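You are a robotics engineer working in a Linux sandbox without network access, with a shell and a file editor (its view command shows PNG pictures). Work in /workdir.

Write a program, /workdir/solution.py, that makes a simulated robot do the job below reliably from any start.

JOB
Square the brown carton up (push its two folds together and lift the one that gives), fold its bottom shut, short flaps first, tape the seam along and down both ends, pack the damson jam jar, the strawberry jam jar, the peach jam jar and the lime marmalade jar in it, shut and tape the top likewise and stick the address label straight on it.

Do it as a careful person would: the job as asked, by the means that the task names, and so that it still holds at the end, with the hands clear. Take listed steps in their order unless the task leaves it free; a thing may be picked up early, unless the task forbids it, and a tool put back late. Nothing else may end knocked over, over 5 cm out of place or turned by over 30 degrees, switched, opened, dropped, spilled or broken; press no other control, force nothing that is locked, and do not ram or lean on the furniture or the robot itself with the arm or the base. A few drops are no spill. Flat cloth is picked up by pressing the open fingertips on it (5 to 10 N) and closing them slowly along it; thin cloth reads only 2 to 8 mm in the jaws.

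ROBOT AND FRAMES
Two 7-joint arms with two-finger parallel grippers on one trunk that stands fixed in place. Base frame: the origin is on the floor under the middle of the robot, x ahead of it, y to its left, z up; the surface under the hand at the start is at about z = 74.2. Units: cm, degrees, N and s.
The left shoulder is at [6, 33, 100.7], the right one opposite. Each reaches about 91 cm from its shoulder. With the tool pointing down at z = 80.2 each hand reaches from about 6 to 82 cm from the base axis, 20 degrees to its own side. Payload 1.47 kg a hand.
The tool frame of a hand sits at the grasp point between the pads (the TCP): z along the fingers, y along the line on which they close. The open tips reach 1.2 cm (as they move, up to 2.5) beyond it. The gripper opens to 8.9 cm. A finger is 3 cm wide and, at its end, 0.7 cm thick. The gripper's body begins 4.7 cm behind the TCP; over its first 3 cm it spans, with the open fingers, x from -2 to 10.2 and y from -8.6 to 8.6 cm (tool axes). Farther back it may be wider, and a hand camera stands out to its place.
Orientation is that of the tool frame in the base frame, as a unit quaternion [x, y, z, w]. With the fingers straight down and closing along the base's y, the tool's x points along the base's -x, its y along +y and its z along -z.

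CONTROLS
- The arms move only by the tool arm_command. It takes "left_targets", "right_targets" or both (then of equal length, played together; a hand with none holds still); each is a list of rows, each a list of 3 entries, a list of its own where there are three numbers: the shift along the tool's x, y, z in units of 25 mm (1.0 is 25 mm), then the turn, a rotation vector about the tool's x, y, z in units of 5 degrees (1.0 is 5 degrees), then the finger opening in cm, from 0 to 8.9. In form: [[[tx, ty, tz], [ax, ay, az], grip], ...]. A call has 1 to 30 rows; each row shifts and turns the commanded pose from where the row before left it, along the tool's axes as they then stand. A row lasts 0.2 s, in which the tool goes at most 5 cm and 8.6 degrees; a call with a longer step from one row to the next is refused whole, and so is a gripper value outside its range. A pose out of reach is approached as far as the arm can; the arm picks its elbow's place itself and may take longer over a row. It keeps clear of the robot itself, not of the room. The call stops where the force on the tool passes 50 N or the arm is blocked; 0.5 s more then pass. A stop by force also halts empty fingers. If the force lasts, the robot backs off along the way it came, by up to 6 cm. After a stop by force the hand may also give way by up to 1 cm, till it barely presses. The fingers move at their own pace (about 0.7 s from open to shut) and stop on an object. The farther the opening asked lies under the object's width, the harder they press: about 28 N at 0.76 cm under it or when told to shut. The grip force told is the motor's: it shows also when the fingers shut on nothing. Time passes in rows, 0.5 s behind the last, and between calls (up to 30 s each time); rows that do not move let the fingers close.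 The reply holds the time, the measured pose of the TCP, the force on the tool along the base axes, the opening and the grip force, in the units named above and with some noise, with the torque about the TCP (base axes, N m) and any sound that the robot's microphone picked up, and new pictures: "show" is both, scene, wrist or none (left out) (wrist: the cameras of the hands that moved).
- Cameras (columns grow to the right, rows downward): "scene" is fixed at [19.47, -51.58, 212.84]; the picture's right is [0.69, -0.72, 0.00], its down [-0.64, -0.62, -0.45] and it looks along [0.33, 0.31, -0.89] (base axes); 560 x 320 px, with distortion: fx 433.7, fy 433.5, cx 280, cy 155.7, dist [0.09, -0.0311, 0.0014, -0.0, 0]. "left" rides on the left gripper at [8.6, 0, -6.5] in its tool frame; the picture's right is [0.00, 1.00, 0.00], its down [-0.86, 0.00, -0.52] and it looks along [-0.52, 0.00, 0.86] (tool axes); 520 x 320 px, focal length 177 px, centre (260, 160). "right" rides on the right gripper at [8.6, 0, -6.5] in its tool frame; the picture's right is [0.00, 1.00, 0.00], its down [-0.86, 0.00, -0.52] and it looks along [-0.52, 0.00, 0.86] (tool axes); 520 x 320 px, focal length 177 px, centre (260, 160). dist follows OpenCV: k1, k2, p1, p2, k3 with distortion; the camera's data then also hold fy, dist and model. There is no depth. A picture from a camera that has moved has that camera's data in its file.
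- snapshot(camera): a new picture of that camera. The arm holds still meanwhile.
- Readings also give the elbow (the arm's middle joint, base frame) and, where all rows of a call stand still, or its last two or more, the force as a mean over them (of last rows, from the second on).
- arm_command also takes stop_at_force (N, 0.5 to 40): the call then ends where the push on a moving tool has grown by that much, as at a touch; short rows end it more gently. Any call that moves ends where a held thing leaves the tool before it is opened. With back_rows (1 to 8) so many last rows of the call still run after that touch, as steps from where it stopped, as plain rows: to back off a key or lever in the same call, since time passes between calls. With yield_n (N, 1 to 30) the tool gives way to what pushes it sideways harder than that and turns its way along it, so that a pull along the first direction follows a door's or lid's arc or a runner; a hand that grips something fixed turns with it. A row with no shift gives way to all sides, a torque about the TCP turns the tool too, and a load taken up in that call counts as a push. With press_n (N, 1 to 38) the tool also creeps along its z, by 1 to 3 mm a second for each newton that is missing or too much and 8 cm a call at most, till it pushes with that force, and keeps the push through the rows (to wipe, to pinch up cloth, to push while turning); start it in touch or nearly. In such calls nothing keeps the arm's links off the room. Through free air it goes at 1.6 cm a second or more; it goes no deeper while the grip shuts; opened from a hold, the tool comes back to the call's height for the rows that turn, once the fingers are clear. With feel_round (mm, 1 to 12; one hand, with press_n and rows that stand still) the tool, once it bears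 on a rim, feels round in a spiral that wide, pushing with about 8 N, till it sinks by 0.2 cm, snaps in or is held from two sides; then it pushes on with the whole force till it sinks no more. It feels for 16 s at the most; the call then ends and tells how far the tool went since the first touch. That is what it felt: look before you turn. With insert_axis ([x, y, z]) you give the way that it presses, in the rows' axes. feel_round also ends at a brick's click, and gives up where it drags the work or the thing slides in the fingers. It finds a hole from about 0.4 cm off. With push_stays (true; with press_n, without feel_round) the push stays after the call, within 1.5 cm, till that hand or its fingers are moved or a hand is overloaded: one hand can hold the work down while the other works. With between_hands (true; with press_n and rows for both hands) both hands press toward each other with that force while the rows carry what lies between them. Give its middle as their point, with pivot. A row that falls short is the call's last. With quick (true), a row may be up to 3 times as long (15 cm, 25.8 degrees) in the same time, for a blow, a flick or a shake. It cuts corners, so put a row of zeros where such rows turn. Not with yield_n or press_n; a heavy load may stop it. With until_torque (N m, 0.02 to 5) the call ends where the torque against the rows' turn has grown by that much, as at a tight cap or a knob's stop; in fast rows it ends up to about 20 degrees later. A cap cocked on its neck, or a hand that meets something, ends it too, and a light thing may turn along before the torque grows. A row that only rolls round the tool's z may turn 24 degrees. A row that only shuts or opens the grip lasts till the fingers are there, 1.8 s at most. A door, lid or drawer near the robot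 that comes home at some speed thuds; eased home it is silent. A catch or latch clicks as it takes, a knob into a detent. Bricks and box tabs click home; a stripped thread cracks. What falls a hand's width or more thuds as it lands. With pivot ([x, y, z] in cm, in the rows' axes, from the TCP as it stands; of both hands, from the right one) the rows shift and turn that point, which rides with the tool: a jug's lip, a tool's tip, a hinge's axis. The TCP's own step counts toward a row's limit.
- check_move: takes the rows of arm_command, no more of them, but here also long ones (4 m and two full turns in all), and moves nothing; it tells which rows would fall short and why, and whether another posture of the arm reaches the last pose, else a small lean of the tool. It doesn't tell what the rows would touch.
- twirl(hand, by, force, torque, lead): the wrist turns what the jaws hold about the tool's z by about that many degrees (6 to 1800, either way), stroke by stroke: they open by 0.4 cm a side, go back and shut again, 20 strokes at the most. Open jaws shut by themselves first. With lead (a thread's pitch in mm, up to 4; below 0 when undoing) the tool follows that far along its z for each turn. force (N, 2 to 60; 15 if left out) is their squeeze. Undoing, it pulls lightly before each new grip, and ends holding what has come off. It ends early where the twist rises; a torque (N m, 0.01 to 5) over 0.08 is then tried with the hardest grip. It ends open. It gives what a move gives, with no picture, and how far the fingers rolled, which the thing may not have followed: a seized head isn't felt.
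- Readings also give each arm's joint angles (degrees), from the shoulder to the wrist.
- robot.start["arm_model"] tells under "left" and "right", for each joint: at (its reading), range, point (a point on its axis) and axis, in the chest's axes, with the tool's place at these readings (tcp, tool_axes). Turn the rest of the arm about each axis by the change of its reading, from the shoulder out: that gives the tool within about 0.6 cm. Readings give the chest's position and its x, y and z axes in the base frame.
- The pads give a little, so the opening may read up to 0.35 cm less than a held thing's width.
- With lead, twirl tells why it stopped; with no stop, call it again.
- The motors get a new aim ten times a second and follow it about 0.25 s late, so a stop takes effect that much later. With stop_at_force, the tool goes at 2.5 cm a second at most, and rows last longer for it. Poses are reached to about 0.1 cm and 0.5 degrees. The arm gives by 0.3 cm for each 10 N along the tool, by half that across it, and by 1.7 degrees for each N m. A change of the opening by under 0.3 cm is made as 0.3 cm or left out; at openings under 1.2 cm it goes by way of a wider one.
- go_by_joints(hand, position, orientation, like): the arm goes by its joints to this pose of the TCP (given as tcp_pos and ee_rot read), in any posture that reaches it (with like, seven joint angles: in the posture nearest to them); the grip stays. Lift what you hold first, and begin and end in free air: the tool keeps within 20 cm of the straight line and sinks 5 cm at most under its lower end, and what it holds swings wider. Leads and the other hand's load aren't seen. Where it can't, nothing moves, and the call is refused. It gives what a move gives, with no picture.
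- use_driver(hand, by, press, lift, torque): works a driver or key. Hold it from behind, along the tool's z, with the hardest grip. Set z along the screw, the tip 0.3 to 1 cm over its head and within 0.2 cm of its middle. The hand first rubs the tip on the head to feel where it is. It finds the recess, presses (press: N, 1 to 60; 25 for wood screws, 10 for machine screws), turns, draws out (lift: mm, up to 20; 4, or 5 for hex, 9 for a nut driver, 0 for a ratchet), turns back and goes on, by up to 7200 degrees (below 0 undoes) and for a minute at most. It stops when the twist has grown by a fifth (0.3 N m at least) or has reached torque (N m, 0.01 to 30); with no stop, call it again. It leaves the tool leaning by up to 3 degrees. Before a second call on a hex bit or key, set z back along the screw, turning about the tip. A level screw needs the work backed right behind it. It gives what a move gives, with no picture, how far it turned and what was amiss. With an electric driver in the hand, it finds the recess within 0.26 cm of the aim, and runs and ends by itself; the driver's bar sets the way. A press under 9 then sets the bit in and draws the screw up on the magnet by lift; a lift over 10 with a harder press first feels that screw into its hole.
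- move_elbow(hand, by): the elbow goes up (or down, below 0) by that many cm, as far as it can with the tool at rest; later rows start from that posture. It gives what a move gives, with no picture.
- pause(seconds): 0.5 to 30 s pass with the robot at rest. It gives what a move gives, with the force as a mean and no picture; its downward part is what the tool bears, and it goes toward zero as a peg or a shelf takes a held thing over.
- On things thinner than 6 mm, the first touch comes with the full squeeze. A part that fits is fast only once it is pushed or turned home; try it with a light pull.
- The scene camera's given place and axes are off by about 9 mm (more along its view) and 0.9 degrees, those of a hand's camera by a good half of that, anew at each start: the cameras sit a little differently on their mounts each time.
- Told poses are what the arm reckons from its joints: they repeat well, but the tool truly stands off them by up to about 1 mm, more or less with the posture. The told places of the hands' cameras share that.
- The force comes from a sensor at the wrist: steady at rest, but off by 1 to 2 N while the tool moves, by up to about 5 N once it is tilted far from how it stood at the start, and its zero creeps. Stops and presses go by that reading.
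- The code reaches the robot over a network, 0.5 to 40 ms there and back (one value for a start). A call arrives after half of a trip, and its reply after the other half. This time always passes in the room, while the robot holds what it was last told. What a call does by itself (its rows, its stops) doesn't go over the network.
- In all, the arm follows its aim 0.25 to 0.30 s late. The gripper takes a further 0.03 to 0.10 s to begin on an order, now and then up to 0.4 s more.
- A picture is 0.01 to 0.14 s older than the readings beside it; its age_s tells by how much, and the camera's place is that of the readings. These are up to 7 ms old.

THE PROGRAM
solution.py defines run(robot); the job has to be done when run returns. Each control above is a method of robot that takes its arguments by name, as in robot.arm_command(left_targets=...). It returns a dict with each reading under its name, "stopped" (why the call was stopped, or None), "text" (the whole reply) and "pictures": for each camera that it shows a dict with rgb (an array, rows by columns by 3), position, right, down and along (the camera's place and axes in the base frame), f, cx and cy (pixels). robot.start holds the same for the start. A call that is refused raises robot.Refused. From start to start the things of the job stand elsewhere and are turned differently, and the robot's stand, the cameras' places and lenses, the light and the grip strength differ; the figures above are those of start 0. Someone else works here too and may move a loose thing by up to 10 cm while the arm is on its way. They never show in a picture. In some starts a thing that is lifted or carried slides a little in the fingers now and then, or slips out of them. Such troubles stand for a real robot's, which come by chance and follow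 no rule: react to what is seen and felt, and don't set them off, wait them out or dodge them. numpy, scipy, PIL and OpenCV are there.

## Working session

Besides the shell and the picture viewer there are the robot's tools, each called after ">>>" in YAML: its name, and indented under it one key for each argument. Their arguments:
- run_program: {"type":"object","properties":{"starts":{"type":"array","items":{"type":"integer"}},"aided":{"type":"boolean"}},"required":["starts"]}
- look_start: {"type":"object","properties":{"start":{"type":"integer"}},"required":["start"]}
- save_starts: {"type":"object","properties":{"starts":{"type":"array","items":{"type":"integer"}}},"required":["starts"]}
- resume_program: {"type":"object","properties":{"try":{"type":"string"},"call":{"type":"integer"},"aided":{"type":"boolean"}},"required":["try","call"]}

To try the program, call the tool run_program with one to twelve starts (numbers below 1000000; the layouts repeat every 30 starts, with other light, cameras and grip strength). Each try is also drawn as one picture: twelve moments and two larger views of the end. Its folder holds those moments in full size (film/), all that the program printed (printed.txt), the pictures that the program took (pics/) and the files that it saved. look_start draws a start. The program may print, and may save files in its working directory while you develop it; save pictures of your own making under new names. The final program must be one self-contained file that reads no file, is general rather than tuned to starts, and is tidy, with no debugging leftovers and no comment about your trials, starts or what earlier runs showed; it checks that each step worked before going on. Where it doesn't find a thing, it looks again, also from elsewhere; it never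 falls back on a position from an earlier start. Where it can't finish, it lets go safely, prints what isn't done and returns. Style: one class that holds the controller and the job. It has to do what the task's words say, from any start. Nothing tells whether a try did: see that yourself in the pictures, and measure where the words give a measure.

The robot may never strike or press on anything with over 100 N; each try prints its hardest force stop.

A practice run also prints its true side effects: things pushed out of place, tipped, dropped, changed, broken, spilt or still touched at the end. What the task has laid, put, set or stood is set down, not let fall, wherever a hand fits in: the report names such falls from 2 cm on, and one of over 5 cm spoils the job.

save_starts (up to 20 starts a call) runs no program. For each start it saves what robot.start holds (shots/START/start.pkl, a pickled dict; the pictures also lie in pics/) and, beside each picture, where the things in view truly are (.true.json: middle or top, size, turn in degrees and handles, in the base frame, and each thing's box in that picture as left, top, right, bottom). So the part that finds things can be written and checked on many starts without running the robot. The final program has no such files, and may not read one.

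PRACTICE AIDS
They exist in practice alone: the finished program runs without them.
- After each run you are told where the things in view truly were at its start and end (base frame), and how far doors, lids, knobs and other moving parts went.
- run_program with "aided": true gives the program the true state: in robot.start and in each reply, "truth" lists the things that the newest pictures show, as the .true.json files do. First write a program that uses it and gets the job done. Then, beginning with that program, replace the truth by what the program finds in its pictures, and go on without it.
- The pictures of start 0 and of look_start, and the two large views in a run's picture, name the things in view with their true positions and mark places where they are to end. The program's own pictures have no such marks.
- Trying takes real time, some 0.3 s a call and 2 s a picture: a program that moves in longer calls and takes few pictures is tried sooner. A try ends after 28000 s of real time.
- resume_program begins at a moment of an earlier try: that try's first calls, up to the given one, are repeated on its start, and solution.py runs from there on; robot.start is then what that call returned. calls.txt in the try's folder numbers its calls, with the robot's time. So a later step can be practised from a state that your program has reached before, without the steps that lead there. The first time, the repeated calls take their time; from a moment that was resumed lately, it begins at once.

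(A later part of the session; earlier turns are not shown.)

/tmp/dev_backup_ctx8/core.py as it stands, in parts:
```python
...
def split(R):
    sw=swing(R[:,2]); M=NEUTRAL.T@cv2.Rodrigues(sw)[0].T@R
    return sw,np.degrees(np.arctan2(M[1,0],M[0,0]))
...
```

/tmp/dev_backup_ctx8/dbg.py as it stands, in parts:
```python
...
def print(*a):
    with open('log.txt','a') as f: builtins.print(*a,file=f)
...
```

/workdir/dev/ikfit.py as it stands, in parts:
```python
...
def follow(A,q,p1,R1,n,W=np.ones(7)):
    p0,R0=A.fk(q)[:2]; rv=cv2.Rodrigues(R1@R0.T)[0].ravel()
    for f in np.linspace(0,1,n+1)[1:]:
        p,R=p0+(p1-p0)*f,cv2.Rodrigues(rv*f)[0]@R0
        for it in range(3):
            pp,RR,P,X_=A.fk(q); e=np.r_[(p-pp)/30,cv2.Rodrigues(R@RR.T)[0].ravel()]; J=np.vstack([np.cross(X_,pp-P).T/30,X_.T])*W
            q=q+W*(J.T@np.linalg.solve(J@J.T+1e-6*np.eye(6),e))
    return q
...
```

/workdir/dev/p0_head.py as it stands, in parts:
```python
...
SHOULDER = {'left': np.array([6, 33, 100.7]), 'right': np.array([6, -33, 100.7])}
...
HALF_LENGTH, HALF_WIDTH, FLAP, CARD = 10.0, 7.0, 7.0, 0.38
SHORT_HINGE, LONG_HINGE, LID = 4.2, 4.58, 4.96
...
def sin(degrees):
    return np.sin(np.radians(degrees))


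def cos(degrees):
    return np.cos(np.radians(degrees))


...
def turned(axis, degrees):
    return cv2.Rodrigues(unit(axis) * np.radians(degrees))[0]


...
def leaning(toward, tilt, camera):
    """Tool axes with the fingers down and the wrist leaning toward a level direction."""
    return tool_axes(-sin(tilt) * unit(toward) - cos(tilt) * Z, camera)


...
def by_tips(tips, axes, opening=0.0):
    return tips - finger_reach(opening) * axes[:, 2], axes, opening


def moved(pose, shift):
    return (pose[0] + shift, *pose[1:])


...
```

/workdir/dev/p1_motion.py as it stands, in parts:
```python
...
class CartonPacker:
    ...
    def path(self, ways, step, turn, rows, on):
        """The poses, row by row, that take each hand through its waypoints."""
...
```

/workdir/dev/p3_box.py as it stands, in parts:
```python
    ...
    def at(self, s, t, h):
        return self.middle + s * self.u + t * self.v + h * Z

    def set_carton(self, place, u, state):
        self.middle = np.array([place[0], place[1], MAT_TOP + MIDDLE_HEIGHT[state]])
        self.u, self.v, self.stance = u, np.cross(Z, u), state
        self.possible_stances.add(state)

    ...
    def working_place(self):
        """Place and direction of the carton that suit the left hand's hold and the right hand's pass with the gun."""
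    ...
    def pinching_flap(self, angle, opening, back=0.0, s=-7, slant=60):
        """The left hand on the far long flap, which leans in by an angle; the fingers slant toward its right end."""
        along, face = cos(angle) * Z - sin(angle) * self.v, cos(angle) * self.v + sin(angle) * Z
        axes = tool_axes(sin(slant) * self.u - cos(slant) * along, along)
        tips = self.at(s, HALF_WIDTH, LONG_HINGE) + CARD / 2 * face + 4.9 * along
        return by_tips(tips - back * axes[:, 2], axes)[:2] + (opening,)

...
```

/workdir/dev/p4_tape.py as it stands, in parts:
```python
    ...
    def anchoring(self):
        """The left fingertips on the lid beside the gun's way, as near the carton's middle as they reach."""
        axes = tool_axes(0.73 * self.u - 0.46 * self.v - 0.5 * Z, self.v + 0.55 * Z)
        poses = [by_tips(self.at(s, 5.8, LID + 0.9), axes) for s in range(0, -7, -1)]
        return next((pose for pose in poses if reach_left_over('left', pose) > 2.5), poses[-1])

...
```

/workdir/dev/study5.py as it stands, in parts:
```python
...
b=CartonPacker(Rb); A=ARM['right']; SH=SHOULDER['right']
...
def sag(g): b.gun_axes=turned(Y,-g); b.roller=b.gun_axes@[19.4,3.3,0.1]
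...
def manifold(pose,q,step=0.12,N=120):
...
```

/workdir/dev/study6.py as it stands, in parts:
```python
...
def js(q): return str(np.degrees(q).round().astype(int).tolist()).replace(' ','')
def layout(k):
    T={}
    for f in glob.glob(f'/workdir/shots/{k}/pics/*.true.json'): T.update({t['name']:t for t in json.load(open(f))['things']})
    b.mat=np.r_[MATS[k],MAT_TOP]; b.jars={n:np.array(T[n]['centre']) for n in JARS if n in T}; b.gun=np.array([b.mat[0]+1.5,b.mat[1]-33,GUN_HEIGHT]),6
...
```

```bash
cd /workdir && cat dev/p6_label.py dev/p7_run.py dev/x1.py dev/truth.py dev/b.sh dev/t.sh dev/ed.py
```

```text
    # ---------------------------------------------------------------- the label

    @staticmethod
    def holding_label(tips, along, pitch, opening=0.0):
        """The left hand with one fingertip over the other, pointing along the label and pitched down."""
        return by_tips(tips, tool_axes(cos(pitch) * along - sin(pitch) * Z, np.cross(along, Z)))[:2] + (opening,)

    def find_label(self):
        place = self.label[0] if self.label else self.mat + [10, 31, 7]
        for offset in ([-6, 0, 22], [-6, 0, 22], [-10, 0, 38], [-10, 15, 38]):
            found = self.fit_label(self.look('left', place, offset), LABEL_HEIGHT)
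            if found and np.linalg.norm(found[0] - place) < 4:
                self.label = found
                return
            place = found[0] if found else place
        self.need(False, 'the address label is not to be seen on its feeder')

    def on_feeder(self, back, up, opening):
        along = heading(self.label[1])
        return self.holding_label(self.label[0] + (LABEL_GRIP - LABEL_HALF_SIZE[0] - back) * along + up * Z, along, 20, opening)

    def take_label(self):
        """Pinch the end of the label that stands out from the feeder, and peel it off."""
        self.rest('left')
        self.find_label()
        self.move(left=[self.on_feeder(7, 10, 3), self.on_feeder(3, 0.6, 3)])
        self.need(self.move(left=self.on_feeder(0, 0.5, 3), stop_at_force=5), 'the fingers ran into the label feeder')
        self.grip('left', 0)
        self.mark('label gripped')
        self.move(left=[self.on_feeder(back, up, 0) for back, up in ((-0.1, 1.2), (0, 2), (0.3, 3.5), (1, 5))], step=0.5)
        self.move(left=self.on_feeder(4, 14, 0), step=2)
        self.label_in_hand = True

    def find_label_in_hand(self):
        """Find the carton, and how far the label has slid in the left fingers: ahead, to the left, and round."""
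        fingers, camera = self.pose('left')[1][:, 2], self.pose('left')[1][:, 0]
        along = turned(camera, -LABEL_DROOP) @ fingers
        plane = np.column_stack([along, -camera, np.cross(camera, along)])
        stripe = self.tips('left') + (LABEL_STRIPE - LABEL_GRIP) * along
        view = self.find_carton(beside_left=True)
        for offset in (12 * self.u + 16 * Z, 16 * self.u - 4 * self.v + 12 * Z, None):
            for slide in self.stripes({**view, 'place': (view['place'] - stripe) @ plane, 'axes': plane.T @ view['axes']}, 0):
                self.mark('label in hand', slide)
                if np.linalg.norm(slide[:2]) < 3:
                    return slide * (abs(slide) > [1, 1, 3])
            if offset is not None:
                view = self.look('right', stripe, offset, -self.v)
        self.label_in_hand = False
        self.need(False, 'the label is not in the fingers')

    def dabbing(self, s, t, height):
        back = np.interp(np.linalg.norm((self.middle - SHOULDER['right'])[:2]), [60, 68], [0, 20])
        return by_tips(self.at(s, t, LID + height), leaning(-self.v, back, self.v))

    def dab(self, places):
        """Press the right fingertips on the lid at one place (s, t) after another, and keep them on the last.

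        Stroking would drag the carton over the mat.
        """
        self.move(right=[self.dabbing(*places[0], 3), self.dabbing(*places[0], 0.3)], hold=2)
        free = self.force('right')
        self.need(self.bear('right', -8 * Z, free), 'the right hand missed the lid')
        depth = (self.aim['right'][0] - self.dabbing(*places[0], 0)[0])[2]
        self.move(right=[self.dabbing(*place, depth + lift) for one, other in zip(places, places[1:])
                         for place, lift in ((one, 1.1), (other, 1.1), (other, 0), (other, 0))], rows=2, on=True)
        self.mark('dabbed')
        self.need((self.force('right') - free)[2] > 3, 'the right hand missed the lid')

    def lay_label(self):
        """Lay the label on the lid from its far end on, and let it go while the right hand holds it down."""
        self.move(left=self.holding_label(self.at(-16, 0, LID + 12), self.u, 48), step=3.5)
        ahead, left, turn = self.find_label_in_hand()
        along = turned(Z, -turn) @ self.u
        stripe = self.at(LABEL_STRIPE - LABEL_HALF_SIZE[0], 0, LID)
        free_length = 2 * LABEL_HALF_SIZE[0] - LABEL_GRIP + ahead
        far_end = stripe - left * np.cross(Z, along) + (2 * LABEL_HALF_SIZE[0] - LABEL_STRIPE + 0.2) * along

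        def laying(angle):
            return self.holding_label(far_end + (free_length - 0.15) * (sin(angle) * Z - cos(angle) * along), along, 48)

        self.move(right=self.dabbing(9, -3, 12))
        self.move(left=[moved(laying(59), 3.5 * Z), moved(laying(59), Z)], step=2.5)
        self.move(left=[laying(angle) for angle in (59, 48, 36, 24, 14, 8)], step=0.6)
        self.mark('laid')
        self.dab([(s, 0) for s in (4.9, 3.7, 2.5, 1.3)])
        self.grip('left', 1.5)
        self.label_in_hand, self.label_laid = False, True
        self.shift('left', 0.8 * Z - 3 * along, step=0.4)
        self.shift('left', 10 * Z - 6 * along)
        self.mark('let go')
        self.shift('right', 3 * Z, on=True)
        self.rest('left')

    def stick_label(self):
        if not self.label_laid:
            if not self.label_in_hand:
                self.take_label()
            self.lay_label()
        lane = np.linspace(5, -5, 9)
        self.dab([(s, 0) for s in lane[3:]] + [(s, 3) for s in lane[::-1]] + [(s, -3) for s in lane])
        self.shift('right', 10 * Z)
        self.grip('right', 8.9)
        found = self.fit_label(self.find_carton(), self.middle[2] + LID)
        self.need(found, 'the label is not to be seen on the carton')
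        self.mark('label on lid', np.array([self.u, self.v]) @ (found[0] - self.middle), (found[1] - bearing(self.u) + 90) % 180 - 90)
        self.need(abs(heading(found[1]) @ self.v) < sin(8), 'the label sits askew')

    # ---------------------------------------------------------------- the job

    def square_carton(self):
        self.find_carton()
        if self.stance == 'flat':
            self.lay_out()
            self.square_up()

    def stand_on_flaps(self):
        if self.stance == 'lying':
            self.turn_carton((0, 1.4), 'on flaps', 15.8)
            self.find_carton()
        self.need(self.stance == 'on flaps', 'the carton did not stay on its flaps')

    def shut_and_tape(self):
        """Fold the upper flaps, the short ones first, and tape their seam."""
        if self.upper_flaps().min() > 70 and self.is_taped():
            return
        if self.upper_flaps()[0] < 30:
            self.swivel()
            self.fold_short_flaps(106 if self.packed else 118)
            self.find_carton()
        if self.upper_flaps()[1:].min() < 30:
            self.fold_long_flaps()
        self.hold_flaps_down()
        self.attempt(self.bring_gun, hands=['right'])
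        self.tape_seam()
        self.attempt(self.put_gun_back, hands=['right'])
        self.need(self.is_taped(), 'the tape does not lie along the seam and down both ends')

    def look_without_gun(self):
        if self.held:
            self.put_gun_back()
        self.find_carton(any_flaps=True)

    def turn_over(self):
        if self.stance == 'on flaps':
            self.find_carton()
            self.swivel_shut()
            self.turn_carton((0, 0), 'lying', 15)
            self.find_carton()
        if self.stance == 'lying':
            self.turn_carton((-2.5, 1.5), 'upright', 14)
            self.find_carton()
        self.need(self.stance == 'upright', 'the carton did not turn over')

    def open_wide(self):
        self.swivel()
        self.splay_long_flaps()
        self.look_into_carton()

    def withdraw(self, hands):
        """Take hands up and away; one that carries nothing opens and goes to its resting place."""
        for hand in hands:
            carries = self.carries(hand) or (hand == 'left' and self.label_in_hand)
            if not carries and self.aim[hand][2] == 0 and 0.2 < self.opening(hand) < 6:
                self.grip(hand, self.opening(hand) + 2)
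            self.shift(hand, max(0, 102 - self.pose(hand)[0][2]) * Z)
            if not carries:
                self.grip(hand, 8.9)
                self.rest(hand)

    def attempt(self, step, look_again=None, hands=HANDS, tries=4):
        """Do a step; after trouble, draw back, look how things stand and try again."""
        for done in range(tries):
            try:
                if done:
                    self.withdraw(hands)
                    if look_again:
                        look_again()
                return step()
            except Trouble as trouble:
                self.mark('TROUBLE ' + str(trouble))
                if done == tries - 1:
                    raise

    def steps(self):
        """The steps of the job: what each is called, how it is done, and how things are looked at before another try."""
        return [('looking the table over', self.survey, None), ('squaring the carton up', self.square_carton, None),
                ('standing it bottom up', self.stand_on_flaps, self.find_carton),
                ('shutting and taping its bottom', self.shut_and_tape, self.look_without_gun),
                ('turning it over', self.turn_over, self.find_carton), ('opening it wide', self.open_wide, self.find_carton),
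                *((f'packing the {name}', functools.partial(self.pack_jar, name), self.look_into_carton) for name in JARS),
                ('shutting and taping its top', self.shut_and_tape, self.look_without_gun),
                ('sticking the label on', self.stick_label, self.find_carton)]

    def do_job(self):
        steps = self.steps()
        try:
            while steps:
                self.attempt(*steps[0][1:])
                self.mark('DONE ' + steps[0][0])
                steps.pop(0)
        except Trouble as trouble:
            print(f'Stopped because {trouble}. Not done: {", ".join(step[0] for step in steps)}.')
        self.withdraw(HANDS)
def run(robot):
    b=Dev(robot); b.peek=('released','down','short released','shut','cut','swivelled','splayed','jar down','laid','let go')
    b.do_job(); b.state()
import builtins, pickle
REFUSED_FREE=0
np.set_printoptions(precision=2,suppress=True,linewidth=200)
def log(*a):
    with open('log.txt','a') as f: builtins.print(*a,file=f)
def r1(v): return '['+','.join('%.1f'%x for x in v)+']'
class Dev(CartonPacker):
    ncall=0; verbose=True; shots=0
    def call(s,name,**kw):
        with open('states.pkl','ab') as f: pickle.dump((s.ncall,{k:v for k,v in s.__dict__.items() if k not in('robot','reading','overview','peek','heard')}),f)
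        s.ncall+=1; before={h:(s.reading[h+'_joint angles'],s.aim[h]) for h in HANDS}; r=s.logged(name,kw)
        with open('calls.pkl','ab') as f: pickle.dump(dict(n=s.ncall,name=name,kw=kw,before=before,after={k:v for k,v in r.items() if k not in('pictures','truth')}),f)
        if (r['stopped'] and 'as was asked' not in r['stopped']) or 'out of reach' in r['text']:
            log('  !!',s.ncall,(r['stopped'] or '')[:110],[l[:210] for l in r['text'].split('\n') if 'out of reach' in l],[[int(x) for x in s.reading[h+'_joint angles']] for h in HANDS])
            if s.strict and ('passed its limit' in (r['stopped'] or '') or 'blocked' in (r['stopped'] or '')): s.need(False,'hard stop')
        snd=[l for l in r['text'].split('\n') if 'ound' in l or 'heard' in l or 'microphone' in l]
        s.heard=s.heard+[l.replace('heard: ','') for l in snd]
        return r
    def logged(s,name,kw):
        try: return super().call(name,**kw)
        except Refusal as e: s.ncall-=REFUSED_FREE; log('  !!',s.ncall,name,e); raise
    def T(s):
        T=s.reading.get('truth',[]); T=T['things'] if isinstance(T,dict) else T
        return {t['name'].replace('brown carton ',''):t for t in T}
    def mark(s,tag,*values):
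        if values: return log(s.ncall,tag,*[np.round(v,2) if v is not None and not isinstance(v,str) else v for v in values])
        B=np.array([s.u,s.v,Z]); out=[s.ncall,tag]
        if tag.startswith('roll'):
            p,R=s.pose('right'); a,A,_=s.aim['right']; o=s.at(0,0,LID)
            return log(*out,'at',r1((B@(p+R@s.roller-o))[::2]),'aim',r1((B@(a+A@s.roller-o))[::2]),'F'+r1(B@s.force('right')),'LF'+r1(B@s.force('left')),*s.noises())
        for h in HANDS:
            out+=[h[0].upper()+r1(B@(s.tips(h)-s.middle)),'F'+r1(B@s.force(h)),'w%.1f'%s.opening(h),str([int(x) for x in s.reading[h+'_joint angles']]).replace(' ','')]
        if s.held==('right','tape gun') and s.roller is not None and s.opening('right')>1.5 and s.aim['right'][2]==0:
            p,R=s.pose('right'); out+=['roller'+r1(B@(p+R@s.roller-s.at(0,0,LID)))]
        if tag in('flat','lifted'): out+=['span %.2f'%np.linalg.norm(s.tips('left')-s.tips('right'))]
        log(*out,*s.noises())
        if s.verbose and tag in s.peek: s.state()
    heard=[]
    def noises(s): h,s.heard=s.heard,[]; return h
    peek=(); strict=True
    def state(s,cam='scene'):
        s.call('snapshot',camera=cam); T=s.T(); B=np.array([s.u,s.v,Z])
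        nm=lambda n:''.join(w[:2] if w in('back','bottom') else w[0] for w in n.split() if w!='flap')
        log('     ',' '.join(f"{nm(n)}={t['now']}" for n,t in T.items() if 'now' in t),'|',*[nm(n)+r1(B@(np.array(t['centre'])-s.middle)) for n,t in T.items() if n.endswith(('wall','carton')) or ' jar' in n and np.linalg.norm(np.array(t['centre'])-s.middle)<12],T.get('inside',{}).get('yaw'))
    def view(s,hand,picture=None):
        v=super().view(hand,picture)
        pickle.dump(dict(view={**v,'rgb':(v['rgb']*255).astype(np.uint8),'hsv':None},white=s.white[hand],truth=s.T(),hand=hand,pose=s.pose(hand),box=(s.middle,s.u,s.stance,s.leans),gun=s.gun,mat=s.mat),open('k%03d_%s.pkl'%(s.ncall,hand),'wb')); return v
    def fit_carton(s,view,stance,any_flaps):
        r=super().fit_carton(view,stance,any_flaps); T=s.T()
        if r[0]>GOOD_FIT and 'left wall' in T and 'right wall' in T and s.stance!='flat':
            l,q=np.array(T['left wall']['centre']),np.array(T['right wall']['centre']); log('      true',r1((l+q)/2),'%.1f'%((bearing(q-l)+180)%180-180),'wall',T['left wall'].get('now'))
        return r

def resumed(robot):
    import base64; b=Dev(robot); b.__dict__.update(pickle.loads(base64.b64decode(STATE))); return b
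def guarded(b,job):
    try: job()
    except Trouble as e: log('GAVE UP',repr(e))
    b.state()
#!/bin/bash
cd /workdir; cat dev/p[0-9]_*.py dev/truth.py "$@" > solution.py; python3 -m py_compile solution.py
#!/bin/bash
# troubles and milestones of the last n runs
cd /workdir; date; for R in $(ls -d runs/* | tail -${1:-1}); do echo "== $R $(grep -c DONE $R/log.txt) steps; $(tail -1 $R/calls.txt | cut -d' ' -f1-3)"; grep -E "TROUBLE|!!|label on lid|label in hand" $R/log.txt | grep -v "row 1'\]" | sed -E 's/ L\[.*//; s/; the commanded pose is now the measured one//' | cut -c1-${2:-200}; tail -4 $R/printed.txt | cut -c1-250; done
def sub(f,old,new):
    f='/workdir/dev/'+f; s=open(f).read(); assert s.count(old)==1,(f,s.count(old),old); open(f,'w').write(s.replace(old,new))
def between(f,first,last,new):
    """replace from the text `first` up to (not including) the text `last` (None: end)"""
    f='/workdir/dev/'+f; s=open(f).read(); a=s.index(first); b=len(s) if last is None else s.index(last,a+1); open(f,'w').write(s[:a]+new+s[b:])
```

```bash
cd /workdir && cat dev/ikfit.py dev/study6.py dev/kv.py; wc -l dev/dry.py; nproc
```

```text
import glob,sys,pickle
exec(''.join(open(f).read() for f in sorted(glob.glob('/workdir/dev/p[0-9]_*.py')))); exec(open('/workdir/dev/kin.py').read())
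np.set_printoptions(precision=1,suppress=True,linewidth=200)
st=pickle.load(open('/workdir/shots/2/start.pkl','rb'))
ARM={h:Arm(st['arm_model'][h],np.array(st['chest position']),np.array(st['chest axes'])) for h in HANDS}
def calls(run):
    f=open('/workdir/runs/'+run+'/calls.pkl','rb'); out=[]
    while True:
        try: out.append(pickle.load(f))
        except EOFError: return out
def jac(A,q):
    p,R,P,X_=A.fk(q); return np.vstack([np.cross(X_,p-P).T/30,X_.T])
def follow(A,q,p1,R1,n,W=np.ones(7)):
    p0,R0=A.fk(q)[:2]; rv=cv2.Rodrigues(R1@R0.T)[0].ravel()
    for f in np.linspace(0,1,n+1)[1:]:
        p,R=p0+(p1-p0)*f,cv2.Rodrigues(rv*f)[0]@R0
        for it in range(3):
            pp,RR,P,X_=A.fk(q); e=np.r_[(p-pp)/30,cv2.Rodrigues(R@RR.T)[0].ravel()]; J=np.vstack([np.cross(X_,pp-P).T/30,X_.T])*W
            q=q+W*(J.T@np.linalg.solve(J@J.T+1e-6*np.eye(6),e))
    return q
if __name__=='__main__':
    run,a,b=sys.argv[1],int(sys.argv[2]),int(sys.argv[3]); h='right'; A=ARM[h]
    for c in calls(run):
        if a<=c['n']<=b and c['name']=='arm_command' and h+'_targets' in c['kw']:
            q0=np.radians(c['before'][h][0]); q1=np.radians(c['after'][h+'_joint angles']); p1,R1=A.fk(q1)[:2]
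            q=follow(A,q0,p1,R1,10); n=np.linalg.svd(jac(A,q1))[2][-1]; n*=np.sign(n[2])
            print(c['n'],len(c['kw'][h+'_targets']),np.degrees(q1).round(),'move %.1f'%np.degrees(np.linalg.norm(q1-q0)),'null err %.1f'%np.degrees((q1-q)@n),(n*10).round(),'sv %.3f'%np.linalg.svd(jac(A,q1))[1][-1])
exec(open('/workdir/dev/study5.py').read().split("if __name__=='__main__':\n    sag")[0])
import json
MATS=pickle.load(open('/workdir/dev/mats.pkl','rb'))
def nearest(pose,like):
    q,e=A.ik(*pose[:2],np.radians(like),iters=200)
    for k in range(25):
        n=np.linalg.svd(jac(A,q))[2][-1]; q,e=A.ik(*pose[:2],q+0.5*n*(n@(np.radians(like)-q)))
    return q
def along(q,poses,rec):
    p,R=A.fk(q)[:2]; b.aim['right']=(p,R,0)
    for pose in b.path({'right':poses},3,6,1,True)['right'][1:]:
        q=follow(A,q,*pose[:2],1); rec.append((q,reach_left_over('right',pose)))
    return q
def metrics(rec):
    Q=np.degrees([r[0] for r in rec]); P_=np.array([A.fk(r[0])[2] for r in rec])
    lim=np.minimum(Q-np.degrees(A.lo),np.degrees(A.hi)-Q).min(0); lim[3]=99
    beyond=abs(P_[:,3]-[-18,0,100])-[8.5,9,60]
    return dict(lim=lim.min(),J=lim.argmin()+1,J4=Q[:,3].max(),reach=min(r[1] for r in rec),wrist=np.linalg.norm(P_[:,4]-SH,axis=1).min(),beam=min(segd(P[3],P[4],SH,np.array([0,0,100.7])) for P in P_[::2]),mast=np.linalg.norm(np.maximum(beyond,0),axis=1).min(),low=P_[:,3,2].min())
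def show(m): return 'lim %d(J%d) J4 %d reach %.0f wrist %.0f beam %.0f mast %.0f low %d'%tuple(m[k] for k in('lim','J','J4','reach','wrist','beam','mast','low'))
def js(q): return str(np.degrees(q).round().astype(int).tolist()).replace(' ','')
def layout(k):
    T={}
    for f in glob.glob(f'/workdir/shots/{k}/pics/*.true.json'): T.update({t['name']:t for t in json.load(open(f))['things']})
    b.mat=np.r_[MATS[k],MAT_TOP]; b.jars={n:np.array(T[n]['centre']) for n in JARS if n in T}; b.gun=np.array([b.mat[0]+1.5,b.mat[1]-33,GUN_HEIGHT]),6
if __name__=='__main__':
    sag(45)
    for k in (0,1,5,6,9,10,19,20,13):
        layout(k); place_,u=b.working_place(); b.set_carton(place_,turned(Z,3)@u,'on flaps')
        q=nearest(b.over_gun(),ELBOW_OUT); r0=[]; qg=along(q,[b.on_gun(8,0),b.on_gun(0,0)],r0); q=along(qg,[b.on_gun(5,0),b.over_gun()],r0)
        r1=[]; q1=along(q,[b.holding_gun(ROLLER_AT_WALL+8,12,35),b.holding_gun(*PASS[0])],r1)
        r2=[]; q2=along(q1,[b.holding_gun(*p) for p in PASS[1:]],r2)
        r3=[]; q3=along(q2,[b.holding_gun(ROLLER_AT_WALL+8,12,35),b.over_gun(),b.on_gun(7,0),b.on_gun(0,0)],r3)
        print(k,b.mat[:2],'d %.0f'%np.linalg.norm((b.middle-SH)[:2]),'over',js(q),'gun',js(qg),show(metrics(r0)))
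        print('    start',js(q1),show(metrics(r1))); print('    end',js(q2),show(metrics(r2))); print('    back',js(q3),show(metrics(r3)))
# offline helpers for saved views
import glob,pickle,sys
exec(''.join(open(f).read() for f in sorted(glob.glob('/workdir/dev/p[0-9]_*.py'))))
from PIL import Image
np.set_printoptions(precision=2,suppress=True,linewidth=200)
def kload(f):
    d=pickle.load(open(f,'rb')); v=d['view']; v['rgb']=v['rgb'].astype(np.float32)/255; v['hsv']=cv2.cvtColor(v['rgb']*d['white'],cv2.COLOR_RGB2HSV); return v,d
def overlay(v,shapes=(),mask=None):
    im=(v['rgb']*255).astype(np.uint8).copy()
    if mask is not None: im[mask]=(0.5*im[mask]+np.array([127,0,127])).astype(np.uint8)
    for sh in shapes:
        m=(drawn(v,sh)>0.5).astype(np.uint8); cs,_=cv2.findContours(m,cv2.RETR_LIST,cv2.CHAIN_APPROX_NONE); cv2.drawContours(im,cs,-1,(0,0,255),1)
    return im
def sheet(ims,cols,out='/workdir/v/a.png',scale=1):
    h=max(i.shape[0] for i in ims); w=max(i.shape[1] for i in ims); rows=-(-len(ims)//cols); S=np.zeros((rows*h,cols*w,3),np.uint8)
    for k,i in enumerate(ims): S[k//cols*h:k//cols*h+i.shape[0],k%cols*w:k%cols*w+i.shape[1]]=i
    if scale!=1: S=cv2.resize(S,None,fx=scale,fy=scale,interpolation=cv2.INTER_AREA if scale<1 else cv2.INTER_LINEAR)
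    Image.fromarray(S).save(out)
class Off(CartonPacker):
    def __init__(s,d=None):
        if d: s.mat=d['mat']; s.middle,s.u,s.stance,s.leans=d['box']; s.v=np.cross(Z,s.u); s.jars={}; s.packed=[]; s.gun=d.get('gun')
    def mark(s,tag,*v): print('  ',tag,*[np.round(x,2) if x is not None and not isinstance(x,str) else x for x in v])
139 dev/dry.py
2
```

```bash
cd /workdir && for r in runs/066_*; do echo $r; grep -E "shorts held|short ready|short released| shut " $r/log.txt | sed -E 's/F\[[^]]*\]//g' | cut -c1-170; done | head -70
```

```text
runs/066_start62
72 short ready L[-13.3,0.1,8.8]  w0.0 [19,14,26,117,-39,11,37] R[13.5,0.5,8.9]  w0.0 [-10,33,14,71,-4,72,44]
76 short released L[-16.4,8.1,17.1]  w0.0 [-6,0,45,121,5,18,-6] R[6.5,0.5,17.9]  w0.0 [-7,22,14,74,-1,80,48]
81 shorts held L[-13.2,7.1,13.0]  w4.0 [27,10,13,134,2,-24,-4] R[-0.1,-2.4,4.3]  w7.6 [-13,14,24,108,-7,58,145]
99 shut L[-5.0,-0.2,5.9]  w3.6 [84,37,-36,99,91,3,-67] R[4.5,-12.2,17.3]  w0.0 [-21,-9,9,118,26,61,107]
runs/066_start63
72 short ready L[-13.5,0.0,8.9]  w0.0 [18,13,25,119,-34,10,32] R[13.5,0.6,8.9]  w0.0 [-5,34,7,70,1,71,41]
76 short released L[-16.4,8.0,17.0]  w0.0 [-5,0,44,121,7,19,-9] R[6.6,0.6,17.6]  w0.0 [-1,22,7,74,1,78,47]
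95 shorts held L[-13.1,7.2,13.2]  w4.0 [43,9,0,112,139,2,-138] R[0.0,-2.3,4.2]  w7.5 [-3,15,15,105,-4,59,147]
112 shut L[-5.0,-0.2,5.9]  w3.7 [43,34,11,84,130,-15,-129] R[4.6,-12.2,17.3]  w0.0 [-11,-9,1,119,25,58,112]
runs/066_start64
74 short ready L[-13.4,-0.1,8.9]  w0.0 [3,7,39,125,-45,12,48] R[13.4,0.6,9.0]  w0.0 [-7,35,19,69,-6,71,44]
78 short released L[-16.3,8.1,17.2]  w0.0 [-6,-12,43,130,18,18,-10] R[6.6,0.6,17.7]  w0.0 [-7,23,23,73,-4,78,49]
97 shorts held L[-13.2,7.7,13.0]  w4.0 [63,2,-29,143,-8,-25,11] R[0.1,-2.3,4.3]  w7.6 [1,17,16,103,-5,59,144]
114 shut L[-4.9,-0.2,6.0]  w3.6 [63,24,-14,118,34,-14,-19] R[4.5,-12.1,17.3]  w0.0 [-8,-6,3,115,25,60,109]
runs/066_start65
84 short ready L[-13.4,0.0,9.0]  w0.0 [23,13,21,118,-32,9,30] R[13.4,0.7,9.1]  w0.0 [-10,33,14,71,-3,71,44]
88 short released L[-16.4,7.9,17.1]  w0.0 [0,0,39,120,5,18,-8] R[6.5,0.5,17.8]  w0.0 [-7,21,14,75,-1,79,48]
107 shorts held L[-13.2,6.8,12.8]  w4.0 [-12,24,70,126,50,-31,-62] R[0.1,-2.4,4.3]  w7.6 [-4,13,14,108,-3,58,144]
125 shut L[-5.0,-0.1,5.9]  w3.6 [25,41,44,90,86,-30,-97] R[4.5,-12.2,17.3]  w0.0 [-14,-10,1,119,25,60,109]
runs/066_start67
72 short ready L[-13.3,0.1,9.1]  w0.0 [16,12,28,120,-38,11,37] R[13.5,0.7,9.1]  w0.0 [-9,34,14,71,-3,71,44]
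76 short released L[-16.4,7.9,17.0]  w0.0 [-6,-3,45,124,10,18,-10] R[6.5,0.5,17.8]  w0.0 [-6,22,15,74,-1,79,48]
81 shorts held L[-13.2,7.2,13.1]  w4.0 [-4,12,52,134,27,-25,-30] R[0.0,-2.3,4.3]  w7.6 [-11,15,25,106,-7,58,146]
100 shut L[-4.9,-0.2,5.9]  w3.6 [48,32,9,91,105,-16,-99] R[4.5,-12.1,17.4]  w0.0 [-20,-8,9,117,26,61,108]
runs/066_start68
72 short ready L[-13.4,-0.0,9.0]  w0.0 [21,12,24,120,-35,10,35] R[13.4,0.5,8.9]  w0.0 [-11,34,18,71,-6,71,45]
76 short released L[-16.4,8.0,17.1]  w0.0 [0,-2,39,123,6,18,-6] R[6.6,0.5,18.0]  w0.0 [-9,22,18,74,-3,80,49]
81 shorts held L[-13.2,7.1,13.0]  w4.0 [-13,18,63,131,35,-26,-42] R[0.1,-2.3,4.3]  w7.6 [-15,16,28,106,-8,59,148]
98 shut L[-4.9,-0.2,6.0]  w3.6 [39,34,22,91,97,-20,-98] R[4.5,-12.1,17.4]  w0.0 [-23,-9,12,118,27,60,108]
runs/066_start72
72 short ready L[-13.4,-0.0,9.0]  w0.0 [15,11,28,121,-40,10,38] R[13.4,0.7,8.9]  w0.0 [-8,35,15,69,-3,71,44]
76 short released L[-16.4,8.0,17.1]  w0.0 [-7,-4,45,124,11,18,-10] R[6.5,0.7,17.9]  w0.0 [-5,22,16,74,-1,78,48]
81 shorts held L[-13.2,7.2,13.1]  w4.0 [-17,20,71,131,45,-30,-51] R[0.0,-2.5,4.4]  w7.6 [-8,16,22,104,-7,59,145]
100 shut L[-4.9,-0.1,6.0]  w3.7 [26,37,39,95,84,-29,-89] R[4.5,-12.2,17.3]  w0.0 [-20,-6,11,115,26,61,108]
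runs/066_start88
80 short ready L[-13.4,-0.1,8.9]  w0.0 [27,28,20,99,-16,15,6] R[13.5,1.2,9.0]  w0.0 [-10,37,2,65,8,68,38]
84 short released L[-16.4,8.0,17.1]  w0.0 [10,20,31,97,-3,25,-10] R[6.6,1.1,17.7]  w0.0 [-8,25,4,70,6,75,45]
89 shorts held L[-13.2,7.2,13.1]  w4.0 [10,28,32,111,-2,-14,-15] R[0.1,-2.4,4.3]  w7.6 [-5,20,7,98,-3,61,143]
110 shut L[-5.0,-0.3,5.9]  w3.7 [47,43,2,86,21,-1,-23] R[4.6,-12.1,17.4]  w0.0 [-14,-3,-3,111,24,59,111]
```

```bash
cd /workdir && sed -n 1,30p dev/study5.py && cat dev/kin.py | head -40
```

```text
exec(open('/workdir/dev/ikfit.py').read().split("if __name__")[0])
class Rb: start=st
b=CartonPacker(Rb); A=ARM['right']; SH=SHOULDER['right']
PASS=[(14.6,4,3),(11.6,-6,3),(11.6,0,3),(9.3,1.2,18),(6,1.2,18),(2.5,1.2,18),(0,1.2,24),(-2,1.2,29.6),(-4,1.2,35),(-6,1.2,41),(-8.8,1.2,48),(-11.6,0,54),(-11.6,-3.4,54),(-11.6,-6.8,54),(-11.6,-6.8,38),(-14.6,-6.8,42),(-14.6,4,42),(-11.6,12,42)]
def sag(g): b.gun_axes=turned(Y,-g); b.roller=b.gun_axes@[19.4,3.3,0.1]
def segd(a,b_,c,d):
    s=np.linspace(0,1,15)[:,None]; P=a+(b_-a)*s; Q=c+(d-c)*s; return np.linalg.norm(P[:,None]-Q[None],axis=2).min()
def manifold(pose,q,step=0.12,N=120):
    q,e=A.ik(*pose[:2],q,iters=200)
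    if e>0.01: return []
    out=[q]
    for sgn in (1,-1):
        qq=q.copy(); n0=None
        for k in range(N):
            n=np.linalg.svd(jac(A,qq))[2][-1]
            n=n*(sgn*np.sign(n[2]) if n0 is None else np.sign(n@n0)); n0=n
            qq,e=A.ik(*pose[:2],qq+step*n)
            if e>0.003 or (qq<=A.lo+0.02).any() or (qq>=A.hi-0.02).any(): break
            out.append(qq.copy())
    return out
def simulate(q,show=False,PASS=PASS):
    Q=[];P_=[]
    for s,h,t in PASS:
        pose=b.holding_gun(s,h,t); q=follow(A,q,*pose[:2],4); Q.append(np.degrees(q)); P_.append(A.fk(q)[2])
        if show: print('   ',(s,h,t),Q[-1].round(),P_[-1][3].round(),P_[-1][4].round())
    Q=np.array(Q); P_=np.array(P_)
    lim=np.minimum(Q-np.degrees(A.lo),np.degrees(A.hi)-Q).min(0)
    wrist=np.linalg.norm(P_[:,4]-SH,axis=1).min()
    beam=min(segd(P[3],P[4],SH,np.array([0,0,100.7])) for P in P_)
    beyond=abs(P_[:,3]-[-18,0,100])-[8.5,9,60]; mast=np.linalg.norm(np.maximum(beyond,0),axis=1).min()
class Arm:
    def __init__(s,model,chest_p,chest_R):
        s.q0=np.radians(model['at']); s.lo,s.hi=np.radians(model['range']).T
        s.pt=np.array(model['point'])@chest_R+chest_p
        s.ax=np.array([unit(a) for a in model['axis']])@chest_R
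        s.p=np.array(model['tcp'])@chest_R+chest_p; s.R=(np.array(model['tool_axes'])@chest_R).T
        u,_,vt=np.linalg.svd(s.R); s.R=u@vt
    def fk(s,q):
        R=np.eye(3); t=np.zeros(3); P=[];A=[]
        for i in range(7):
            P.append(R@s.pt[i]+t); A.append(R@s.ax[i])
            Q=cv2.Rodrigues(s.ax[i]*(q[i]-s.q0[i]))[0]
            t=t+R@(s.pt[i]-Q@s.pt[i]); R=R@Q
        return R@s.p+t,R@s.R,np.array(P),np.array(A)
    def ik(s,p,R,q,iters=60,center=0.0):
        q=np.array(q,float)
        for it in range(iters):
            pp,RR,P,A=s.fk(q)
            e=np.r_[(p-pp)/30,cv2.Rodrigues(R@RR.T)[0].ravel()]
            err=np.linalg.norm(e)
            if err<5e-4 and it>0: break
            J=np.vstack([np.cross(A,pp-P).T/30,A.T])
            Ji=J.T@np.linalg.inv(J@J.T+2e-4*np.eye(6))
            dq=Ji@e
            if center and it==0: dq+=(np.eye(7)-Ji@J)@(center*(np.maximum(0,s.lo+0.45-q)-np.maximum(0,q-s.hi+0.45)))
            m=np.abs(dq).max(); q=np.clip(q+dq*min(1,0.1/max(m,1e-9)),s.lo,s.hi)
        return q,err
```

```bash
cd /workdir && cat > dev/study7.py <<'E'
exec(open('/workdir/dev/study6.py').read().split("if __name__=='__main__':\n    sag(45)")[0])
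A=ARM['left']; SH=SHOULDER['left']
def alongL(q,poses,rec):
    p,R=A.fk(q)[:2]; b.aim['left']=(p,R,0)
    for pose in b.path({'left':poses},3,6,1,True)['left'][1:]:
        q=follow(A,q,*pose[:2],1); rec.append((q,np.linalg.norm(A.fk(q)[0]-pose[0])))
    return q
def seq(far):
    def on_long(angle):
        axes = leaning(-b.u, 50, Z)
        t, h = HALF_WIDTH - 5.2 * sin(angle) + CARD * cos(angle), LONG_HINGE + 5.2 * cos(angle) + CARD * sin(angle)
        return by_tips(b.at(-6, 0, h) + 1.5 * axes[:, 0], axes, min(8.9, 2 * t))
    ready=b.pinching_flap(-far,4,back=7); an=b.anchoring()
    return [moved(ready,5*Z)],[ready,b.pinching_flap(-far,4)]+[b.pinching_flap(a,0) for a in (0,28,56,30)]+[b.pinching_flap(30,2.5,back=6)],[moved(on_long(20),4*Z),on_long(20),on_long(60),on_long(93)],[moved(on_long(93),2.5*Z-1.5*b.u),moved(an,3*Z-5*b.u),an],[moved(an,4*Z),moved(an,10*Z-9*b.u+8*b.v)]
if __name__=='__main__':
  for k in (0,1,6,20):
    layout(k); place_,u=b.working_place()
    for stance,far in (('on flaps',0),('upright',28)):
        b.set_carton(place_,turned(Z,3*(stance!='upright'))@u,stance); S=seq(far)
        print(k,stance,'dl %.0f'%np.linalg.norm((b.middle-SH)[:2]))
        M=manifold(S[0][0],np.radians([30,10,10,133,0,-24,-2]),step=0.25,N=14); M=sorted(M,key=lambda q:q[2])
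        for q0 in M[::3]:
            rec=[]; q=q0; out=[]
            for part in S[1:]: q=alongL(q,part,rec); out.append(js(q))
            Q=np.degrees([r[0] for r in rec]); lim=np.minimum(Q-np.degrees(A.lo),np.degrees(A.hi)-Q).min(0)
            print('   ',js(q0),'->',out[1],out[2],'J4min %d err %.2f lim %d'%(Q[:,3].min(),max(r[1] for r in rec),lim[[0,1,2,4,5,6]].min()))
E
time python3 dev/study7.py
```

```text
0 on flaps dl 73
    [144,-20,-82,129,72,-36,-73] -> [195,-42,-123,101,78,-44,-86] [172,-42,-123,102,75,2,-40] J4min 85 err 0.00 lim -40
    [138,-13,-80,130,71,-30,-67] -> [199,-38,-130,101,81,-40,-84] [170,-43,-121,102,70,0,-37] J4min 85 err 0.00 lim -42
    [121,-5,-66,133,65,-23,-57] -> [79,26,-33,121,11,-11,10] [-18,52,61,111,-10,-7,33] J4min 110 err 0.04 lim 46
    [90,-3,-37,134,60,-21,-50] -> [78,26,-29,119,30,-11,-9] [-18,51,64,111,14,-7,10] J4min 109 err 0.00 lim 46
    [60,-3,-8,135,56,-20,-45] -> [107,47,-65,109,98,14,-55] [77,41,-55,103,116,51,-33] J4min 102 err 0.00 lim 53
    [29,-3,21,137,51,-19,-39] -> [64,29,-10,97,118,-15,-101] [-12,62,75,80,128,-22,-113] J4min 76 err 0.00 lim 39
    [2,-5,46,139,38,-17,-26] -> [40,29,21,102,90,-26,-81] [25,29,11,101,98,23,-43] J4min 83 err 0.09 lim 27
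    [-15,-9,56,142,11,-16,0] -> [-101,-26,146,121,10,-11,10] [-198,-52,241,111,-11,-7,33] J4min 110 err 0.01 lim -92
    [-27,-12,60,141,-19,-16,28] -> [-101,-26,145,121,2,-11,18] [-199,-52,240,110,-20,-7,41] J4min 109 err 0.00 lim -92
    [-39,-16,66,137,-48,-18,56] -> [-101,-26,140,120,-20,-11,38] [-199,-54,238,108,-40,-6,59] J4min 107 err 0.00 lim -92
0 upright dl 73
    [81,75,-94,125,-41,-92,115] -> [94,81,-90,104,-57,-57,120] [54,73,-62,77,-51,-72,150] J4min 76 err 0.00 lim 3
    [80,48,-79,129,-52,-74,94] -> [86,47,-60,113,-55,-29,83] [40,59,-32,80,-69,-57,137] J4min 79 err 0.23 lim 18
    [68,26,-58,132,-56,-57,76] -> [77,37,-42,119,-31,-22,50] [18,53,4,83,-86,-39,129] J4min 80 err 0.00 lim 31
    [42,16,-29,135,-54,-47,65] -> [67,33,-24,121,-2,-21,18] [-18,66,56,103,-53,-6,61] J4min 102 err 0.00 lim 40
    [14,14,2,136,-51,-42,57] -> [54,32,-4,119,28,-22,-15] [-17,62,60,108,-9,-8,21] J4min 107 err 0.00 lim 47
    [-14,16,32,138,-46,-37,47] -> [34,35,25,113,53,-29,-49] [-16,61,65,106,29,-8,-14] J4min 106 err 0.00 lim 43
    [-36,22,59,141,-34,-31,29] -> [35,35,23,114,53,-28,-48] [-16,61,64,107,27,-8,-12] J4min 100 err 1.61 lim 35
    [-46,32,76,143,-10,-28,2] -> [36,35,22,114,52,-28,-47] [-16,61,64,107,26,-8,-11] J4min 96 err 0.01 lim 28
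    [-49,42,87,143,17,-28,-27] -> [20,42,43,110,60,-37,-65] [-14,60,65,103,48,-6,-31] J4min 97 err 0.00 lim 20
    [-47,56,95,139,42,-34,-57] -> [8,56,65,106,59,-50,-82] [-12,57,62,100,67,-3,-46] J4min 96 err 0.11 lim 13
1 on flaps dl 76
    [111,14,-85,127,-59,-20,64] -> [65,29,-26,111,-31,-8,43] [-13,59,61,99,-25,1,41] J4min 98 err 0.00 lim 44
    [115,8,-82,132,-31,-16,34] -> [67,29,-25,112,-13,-9,27] [-12,57,60,100,-12,0,31] J4min 99 err 0.00 lim 45
    [112,4,-72,134,-1,-16,6] -> [68,29,-23,113,3,-9,11] [-10,55,60,100,4,0,17] J4min 99 err 0.00 lim 46
    [91,3,-47,134,17,-16,-12] -> [68,29,-22,112,15,-9,1] [-9,53,59,99,18,0,6] J4min 98 err 0.00 lim 47
    [63,2,-17,133,26,-16,-21] -> [75,32,-23,106,61,-5,-41] [39,35,-5,91,94,31,-35] J4min 91 err 0.00 lim 48
    [34,2,13,132,34,-16,-28] -> [53,35,2,83,131,-19,-122] [3,69,67,53,154,-31,-144] J4min 47 err 0.01 lim 13
    [7,3,43,130,44,-17,-39] -> [44,35,17,88,108,-23,-104] [1,73,78,56,135,-33,-132] J4min 50 err 0.00 lim 32
    [-13,8,67,126,62,-21,-58] -> [26,41,43,90,89,-34,-97] [-1,77,88,58,119,-37,-124] J4min 52 err 0.00 lim 26
    [-23,25,86,121,73,-35,-81] -> [18,48,57,89,82,-43,-99] [-1,80,92,59,112,-39,-121] J4min 53 err 0.00 lim 21
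    [-20,53,99,117,67,-59,-98] -> [11,62,77,87,70,-57,-105] [0,85,102,61,100,-44,-117] J4min 54 err 0.00 lim 14
1 upright dl 76
    [77,75,-91,113,-41,-89,116] -> [89,82,-90,93,-58,-56,123] [45,79,-60,50,-55,-67,162] J4min 48 err 0.00 lim 6
    [74,50,-73,117,-54,-72,97] -> [76,47,-49,103,-62,-26,84] [34,69,-26,54,-81,-54,152] J4min 51 err 0.06 lim 16
    [58,31,-48,120,-60,-56,81] -> [67,39,-32,109,-39,-19,53] [-16,81,68,90,-64,9,59] J4min 89 err 0.00 lim 34
    [33,22,-18,123,-60,-45,70] -> [60,36,-18,113,-9,-18,20] [-12,71,61,95,-33,1,38] J4min 94 err 0.00 lim 40
    [6,21,12,125,-58,-37,60] -> [53,36,-5,112,17,-18,-8] [-10,66,60,97,-2,-1,12] J4min 96 err 0.00 lim 48
    [-18,25,41,128,-50,-30,45] -> [47,36,6,110,36,-19,-30] [-7,62,59,96,22,0,-7] J4min 95 err 0.00 lim 55
    [-33,33,61,133,-30,-24,20] -> [34,40,26,103,60,-25,-61] [-2,57,54,92,50,4,-28] J4min 92 err 0.00 lim 45
    [-38,40,74,135,-3,-22,-9] -> [72,40,-22,93,122,-1,-102] [39,43,-6,88,100,35,-43] J4min 81 err 0.03 lim 35
    [-40,47,84,133,25,-23,-39] -> [27,44,37,101,65,-30,-72] [0,55,50,91,58,7,-34] J4min 84 err 0.00 lim 25
    [-39,59,92,128,50,-30,-70] -> [11,61,66,95,63,-47,-93] [2,91,99,53,109,-41,-133] J4min 50 err 0.00 lim 17
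6 on flaps dl 70
    [146,-39,-75,132,70,-58,-80] -> [185,-49,-109,107,71,-56,-84] [157,-65,-94,102,84,-25,-69] J4min 94 err 0.00 lim -33
    [154,-58,-72,129,64,-74,-90] -> [181,-64,-96,105,63,-69,-92] [159,-86,-78,99,75,-45,-80] J4min 93 err 0.00 lim -27
    [118,-12,-59,136,73,-32,-64] -> [88,24,-41,126,20,-12,5] [-22,47,57,117,-30,-12,54] J4min 116 err 0.00 lim 39
    [87,-7,-31,137,70,-26,-58] -> [83,25,-29,118,68,-12,-42] [61,26,-32,109,111,36,-43] J4min 108 err 0.03 lim 42
    [56,-6,-2,138,67,-23,-53] -> [79,28,-27,102,128,-13,-103] [6,27,33,107,102,15,-52] J4min 87 err 0.00 lim 36
    [26,-8,27,140,60,-20,-44] -> [69,24,-12,111,89,-17,-66] [43,23,-11,109,108,29,-46] J4min 90 err 0.00 lim 33
    [4,-12,44,144,40,-17,-23] -> [35,26,27,110,83,-30,-71] [-24,50,72,116,39,-12,-13] J4min 92 err 0.00 lim 23
    [-6,-15,47,147,10,-15,5] -> [-92,-24,139,126,20,-12,5] [-202,-47,237,117,-31,-12,55] J4min 116 err 0.04 lim -95
    [-16,-18,49,146,-21,-16,33] -> [-90,-25,134,127,2,-12,21] [-201,-47,233,113,-53,-12,76] J4min 113 err 0.00 lim -95
    [-28,-21,53,142,-50,-18,61] -> [-89,-25,128,126,-20,-12,42] [-188,-42,215,103,-86,-21,118] J4min 94 err 0.00 lim -40
6 upright dl 70
    [85,72,-94,134,-43,-91,111] -> [99,77,-88,113,-58,-53,116] [58,68,-60,91,-50,-73,143] J4min 90 err 0.00 lim 3
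    [85,44,-83,138,-52,-72,89] -> [92,46,-64,121,-48,-29,79] [43,53,-34,94,-63,-59,129] J4min 93 err 0.00 lim 18
    [74,20,-64,141,-52,-55,70] -> [83,36,-47,126,-24,-24,47] [23,47,-6,97,-72,-44,118] J4min 95 err 0.00 lim 30
    [48,11,-35,143,-49,-47,59] -> [72,30,-28,127,5,-23,16] [-13,55,41,104,-74,-18,93] J4min 104 err 0.00 lim 38
    [19,9,-4,144,-46,-43,53] -> [53,29,-1,124,35,-25,-20] [-21,59,58,116,-18,-14,31] J4min 115 err 0.00 lim 44
    [-10,9,26,146,-43,-41,47] -> [97,42,-50,109,130,6,-93] [64,37,-39,108,119,47,-48] J4min 106 err 1.78 lim 36
    [-37,14,56,147,-36,-37,37] -> [37,31,20,121,50,-30,-40] [-22,60,65,116,10,-14,5] J4min 106 err 0.00 lim 28
    [-53,24,78,150,-18,-32,15] -> [29,33,29,119,54,-33,-47] [-23,61,67,115,20,-14,-6] J4min 106 err 0.00 lim 23
    [-56,36,90,150,8,-31,-14] -> [18,39,44,117,58,-40,-58] [-23,62,71,113,36,-14,-22] J4min 106 err 0.00 lim 18
    [-54,50,97,148,34,-36,-44] -> [7,51,62,113,58,-51,-72] [-22,65,75,108,60,-15,-47] J4min 105 err 0.00 lim 11
20 on flaps dl 84
    [71,18,-27,104,93,3,-86] -> [27,69,71,50,88,-48,-139] [-385,820,-100,631,-209,340,-10] J4min -51 err 28.32 lim -702
    [44,16,4,104,87,-4,-86] -> [278,-450,804,-272,482,-304,-42] [248,-437,823,-293,493,-288,-10] J4min -294 err 106.55 lim -875
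    [22,16,12,113,-42,-11,33] -> [47,38,-3,94,-11,-2,13] [7,64,51,70,10,18,9] J4min 68 err 0.00 lim 46
    [35,16,14,105,83,-6,-84] -> [-114,-1445,-91,-821,-139,-962,-19] [-135,-1517,-46,-744,-81,-1028,6] J4min -948 err 138.68 lim -1400
    [20,16,19,117,-11,-11,4] -> [55,39,-8,93,24,-1,-17] [20,55,29,67,48,25,-11] J4min 66 err 0.00 lim 49
    [18,16,25,117,9,-11,-15] -> [65,41,-18,89,52,3,-39] [37,53,-3,64,77,37,-19] J4min 63 err 0.00 lim 51
    [23,17,28,107,69,-10,-73] -> [30,64,59,50,99,-43,-139] [-107,-2903,2789,-791,-1010,-2943,1602] J4min -1010 err 156.28 lim -5530
    [18,17,31,114,39,-11,-45] -> [-4112,1270,-1780,2402,-5763,-990,-201] [2850,-1459,-4756,5969,5371,-3197,1971] J4min -1078 err 114.25 lim -6666
    [-10,25,48,104,-92,2,72] -> [13,47,40,85,-83,17,60] [-2,80,73,67,-42,23,40] J4min 66 err 0.00 lim 38
    [-27,41,76,106,-102,19,67] -> [2,59,63,85,-99,31,59] [-3,87,84,65,-60,29,47] J4min 64 err 0.00 lim 30
20 upright dl 84
    [-25,53,61,107,-60,-7,35] -> [43,46,1,93,-12,-9,9] [5,76,58,65,-3,19,9] J4min 64 err 0.00 lim 42
    [-25,55,62,105,-70,-5,44] -> [43,46,0,93,-19,-9,16] [4,78,60,65,-9,19,13] J4min 64 err 0.00 lim 40
    [-25,50,65,113,-18,-9,-3] -> [45,46,6,92,26,-9,-28] [15,67,39,63,35,23,-12] J4min 62 err 0.00 lim 51
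    [-25,50,68,114,3,-9,-23] -> [49,47,4,87,54,-7,-53] [26,62,17,60,63,31,-22] J4min 59 err 0.00 lim 54
    [-24,49,71,113,23,-9,-42] -> [62,48,-14,82,83,2,-71] [39,61,-10,59,86,43,-26] J4min 58 err 0.01 lim 45
    [-24,49,72,111,34,-9,-52] -> [43,58,8,51,169,-22,-175] [-933,-1419,-4659,3194,1062,-358,-1157] J4min -404 err 111.65 lim -4832
    [-32,72,78,102,-94,12,52] -> [-1,72,68,85,-113,33,58] [0,98,91,60,-65,33,38] J4min 59 err 0.00 lim 19
    [-34,98,97,104,-108,35,45] -> [-6,93,90,88,-127,50,47] [2,109,111,59,-87,43,41] J4min 58 err 0.00 lim 7
real	0m7.478s
user	0m7.428s
sys	0m0.105s
```

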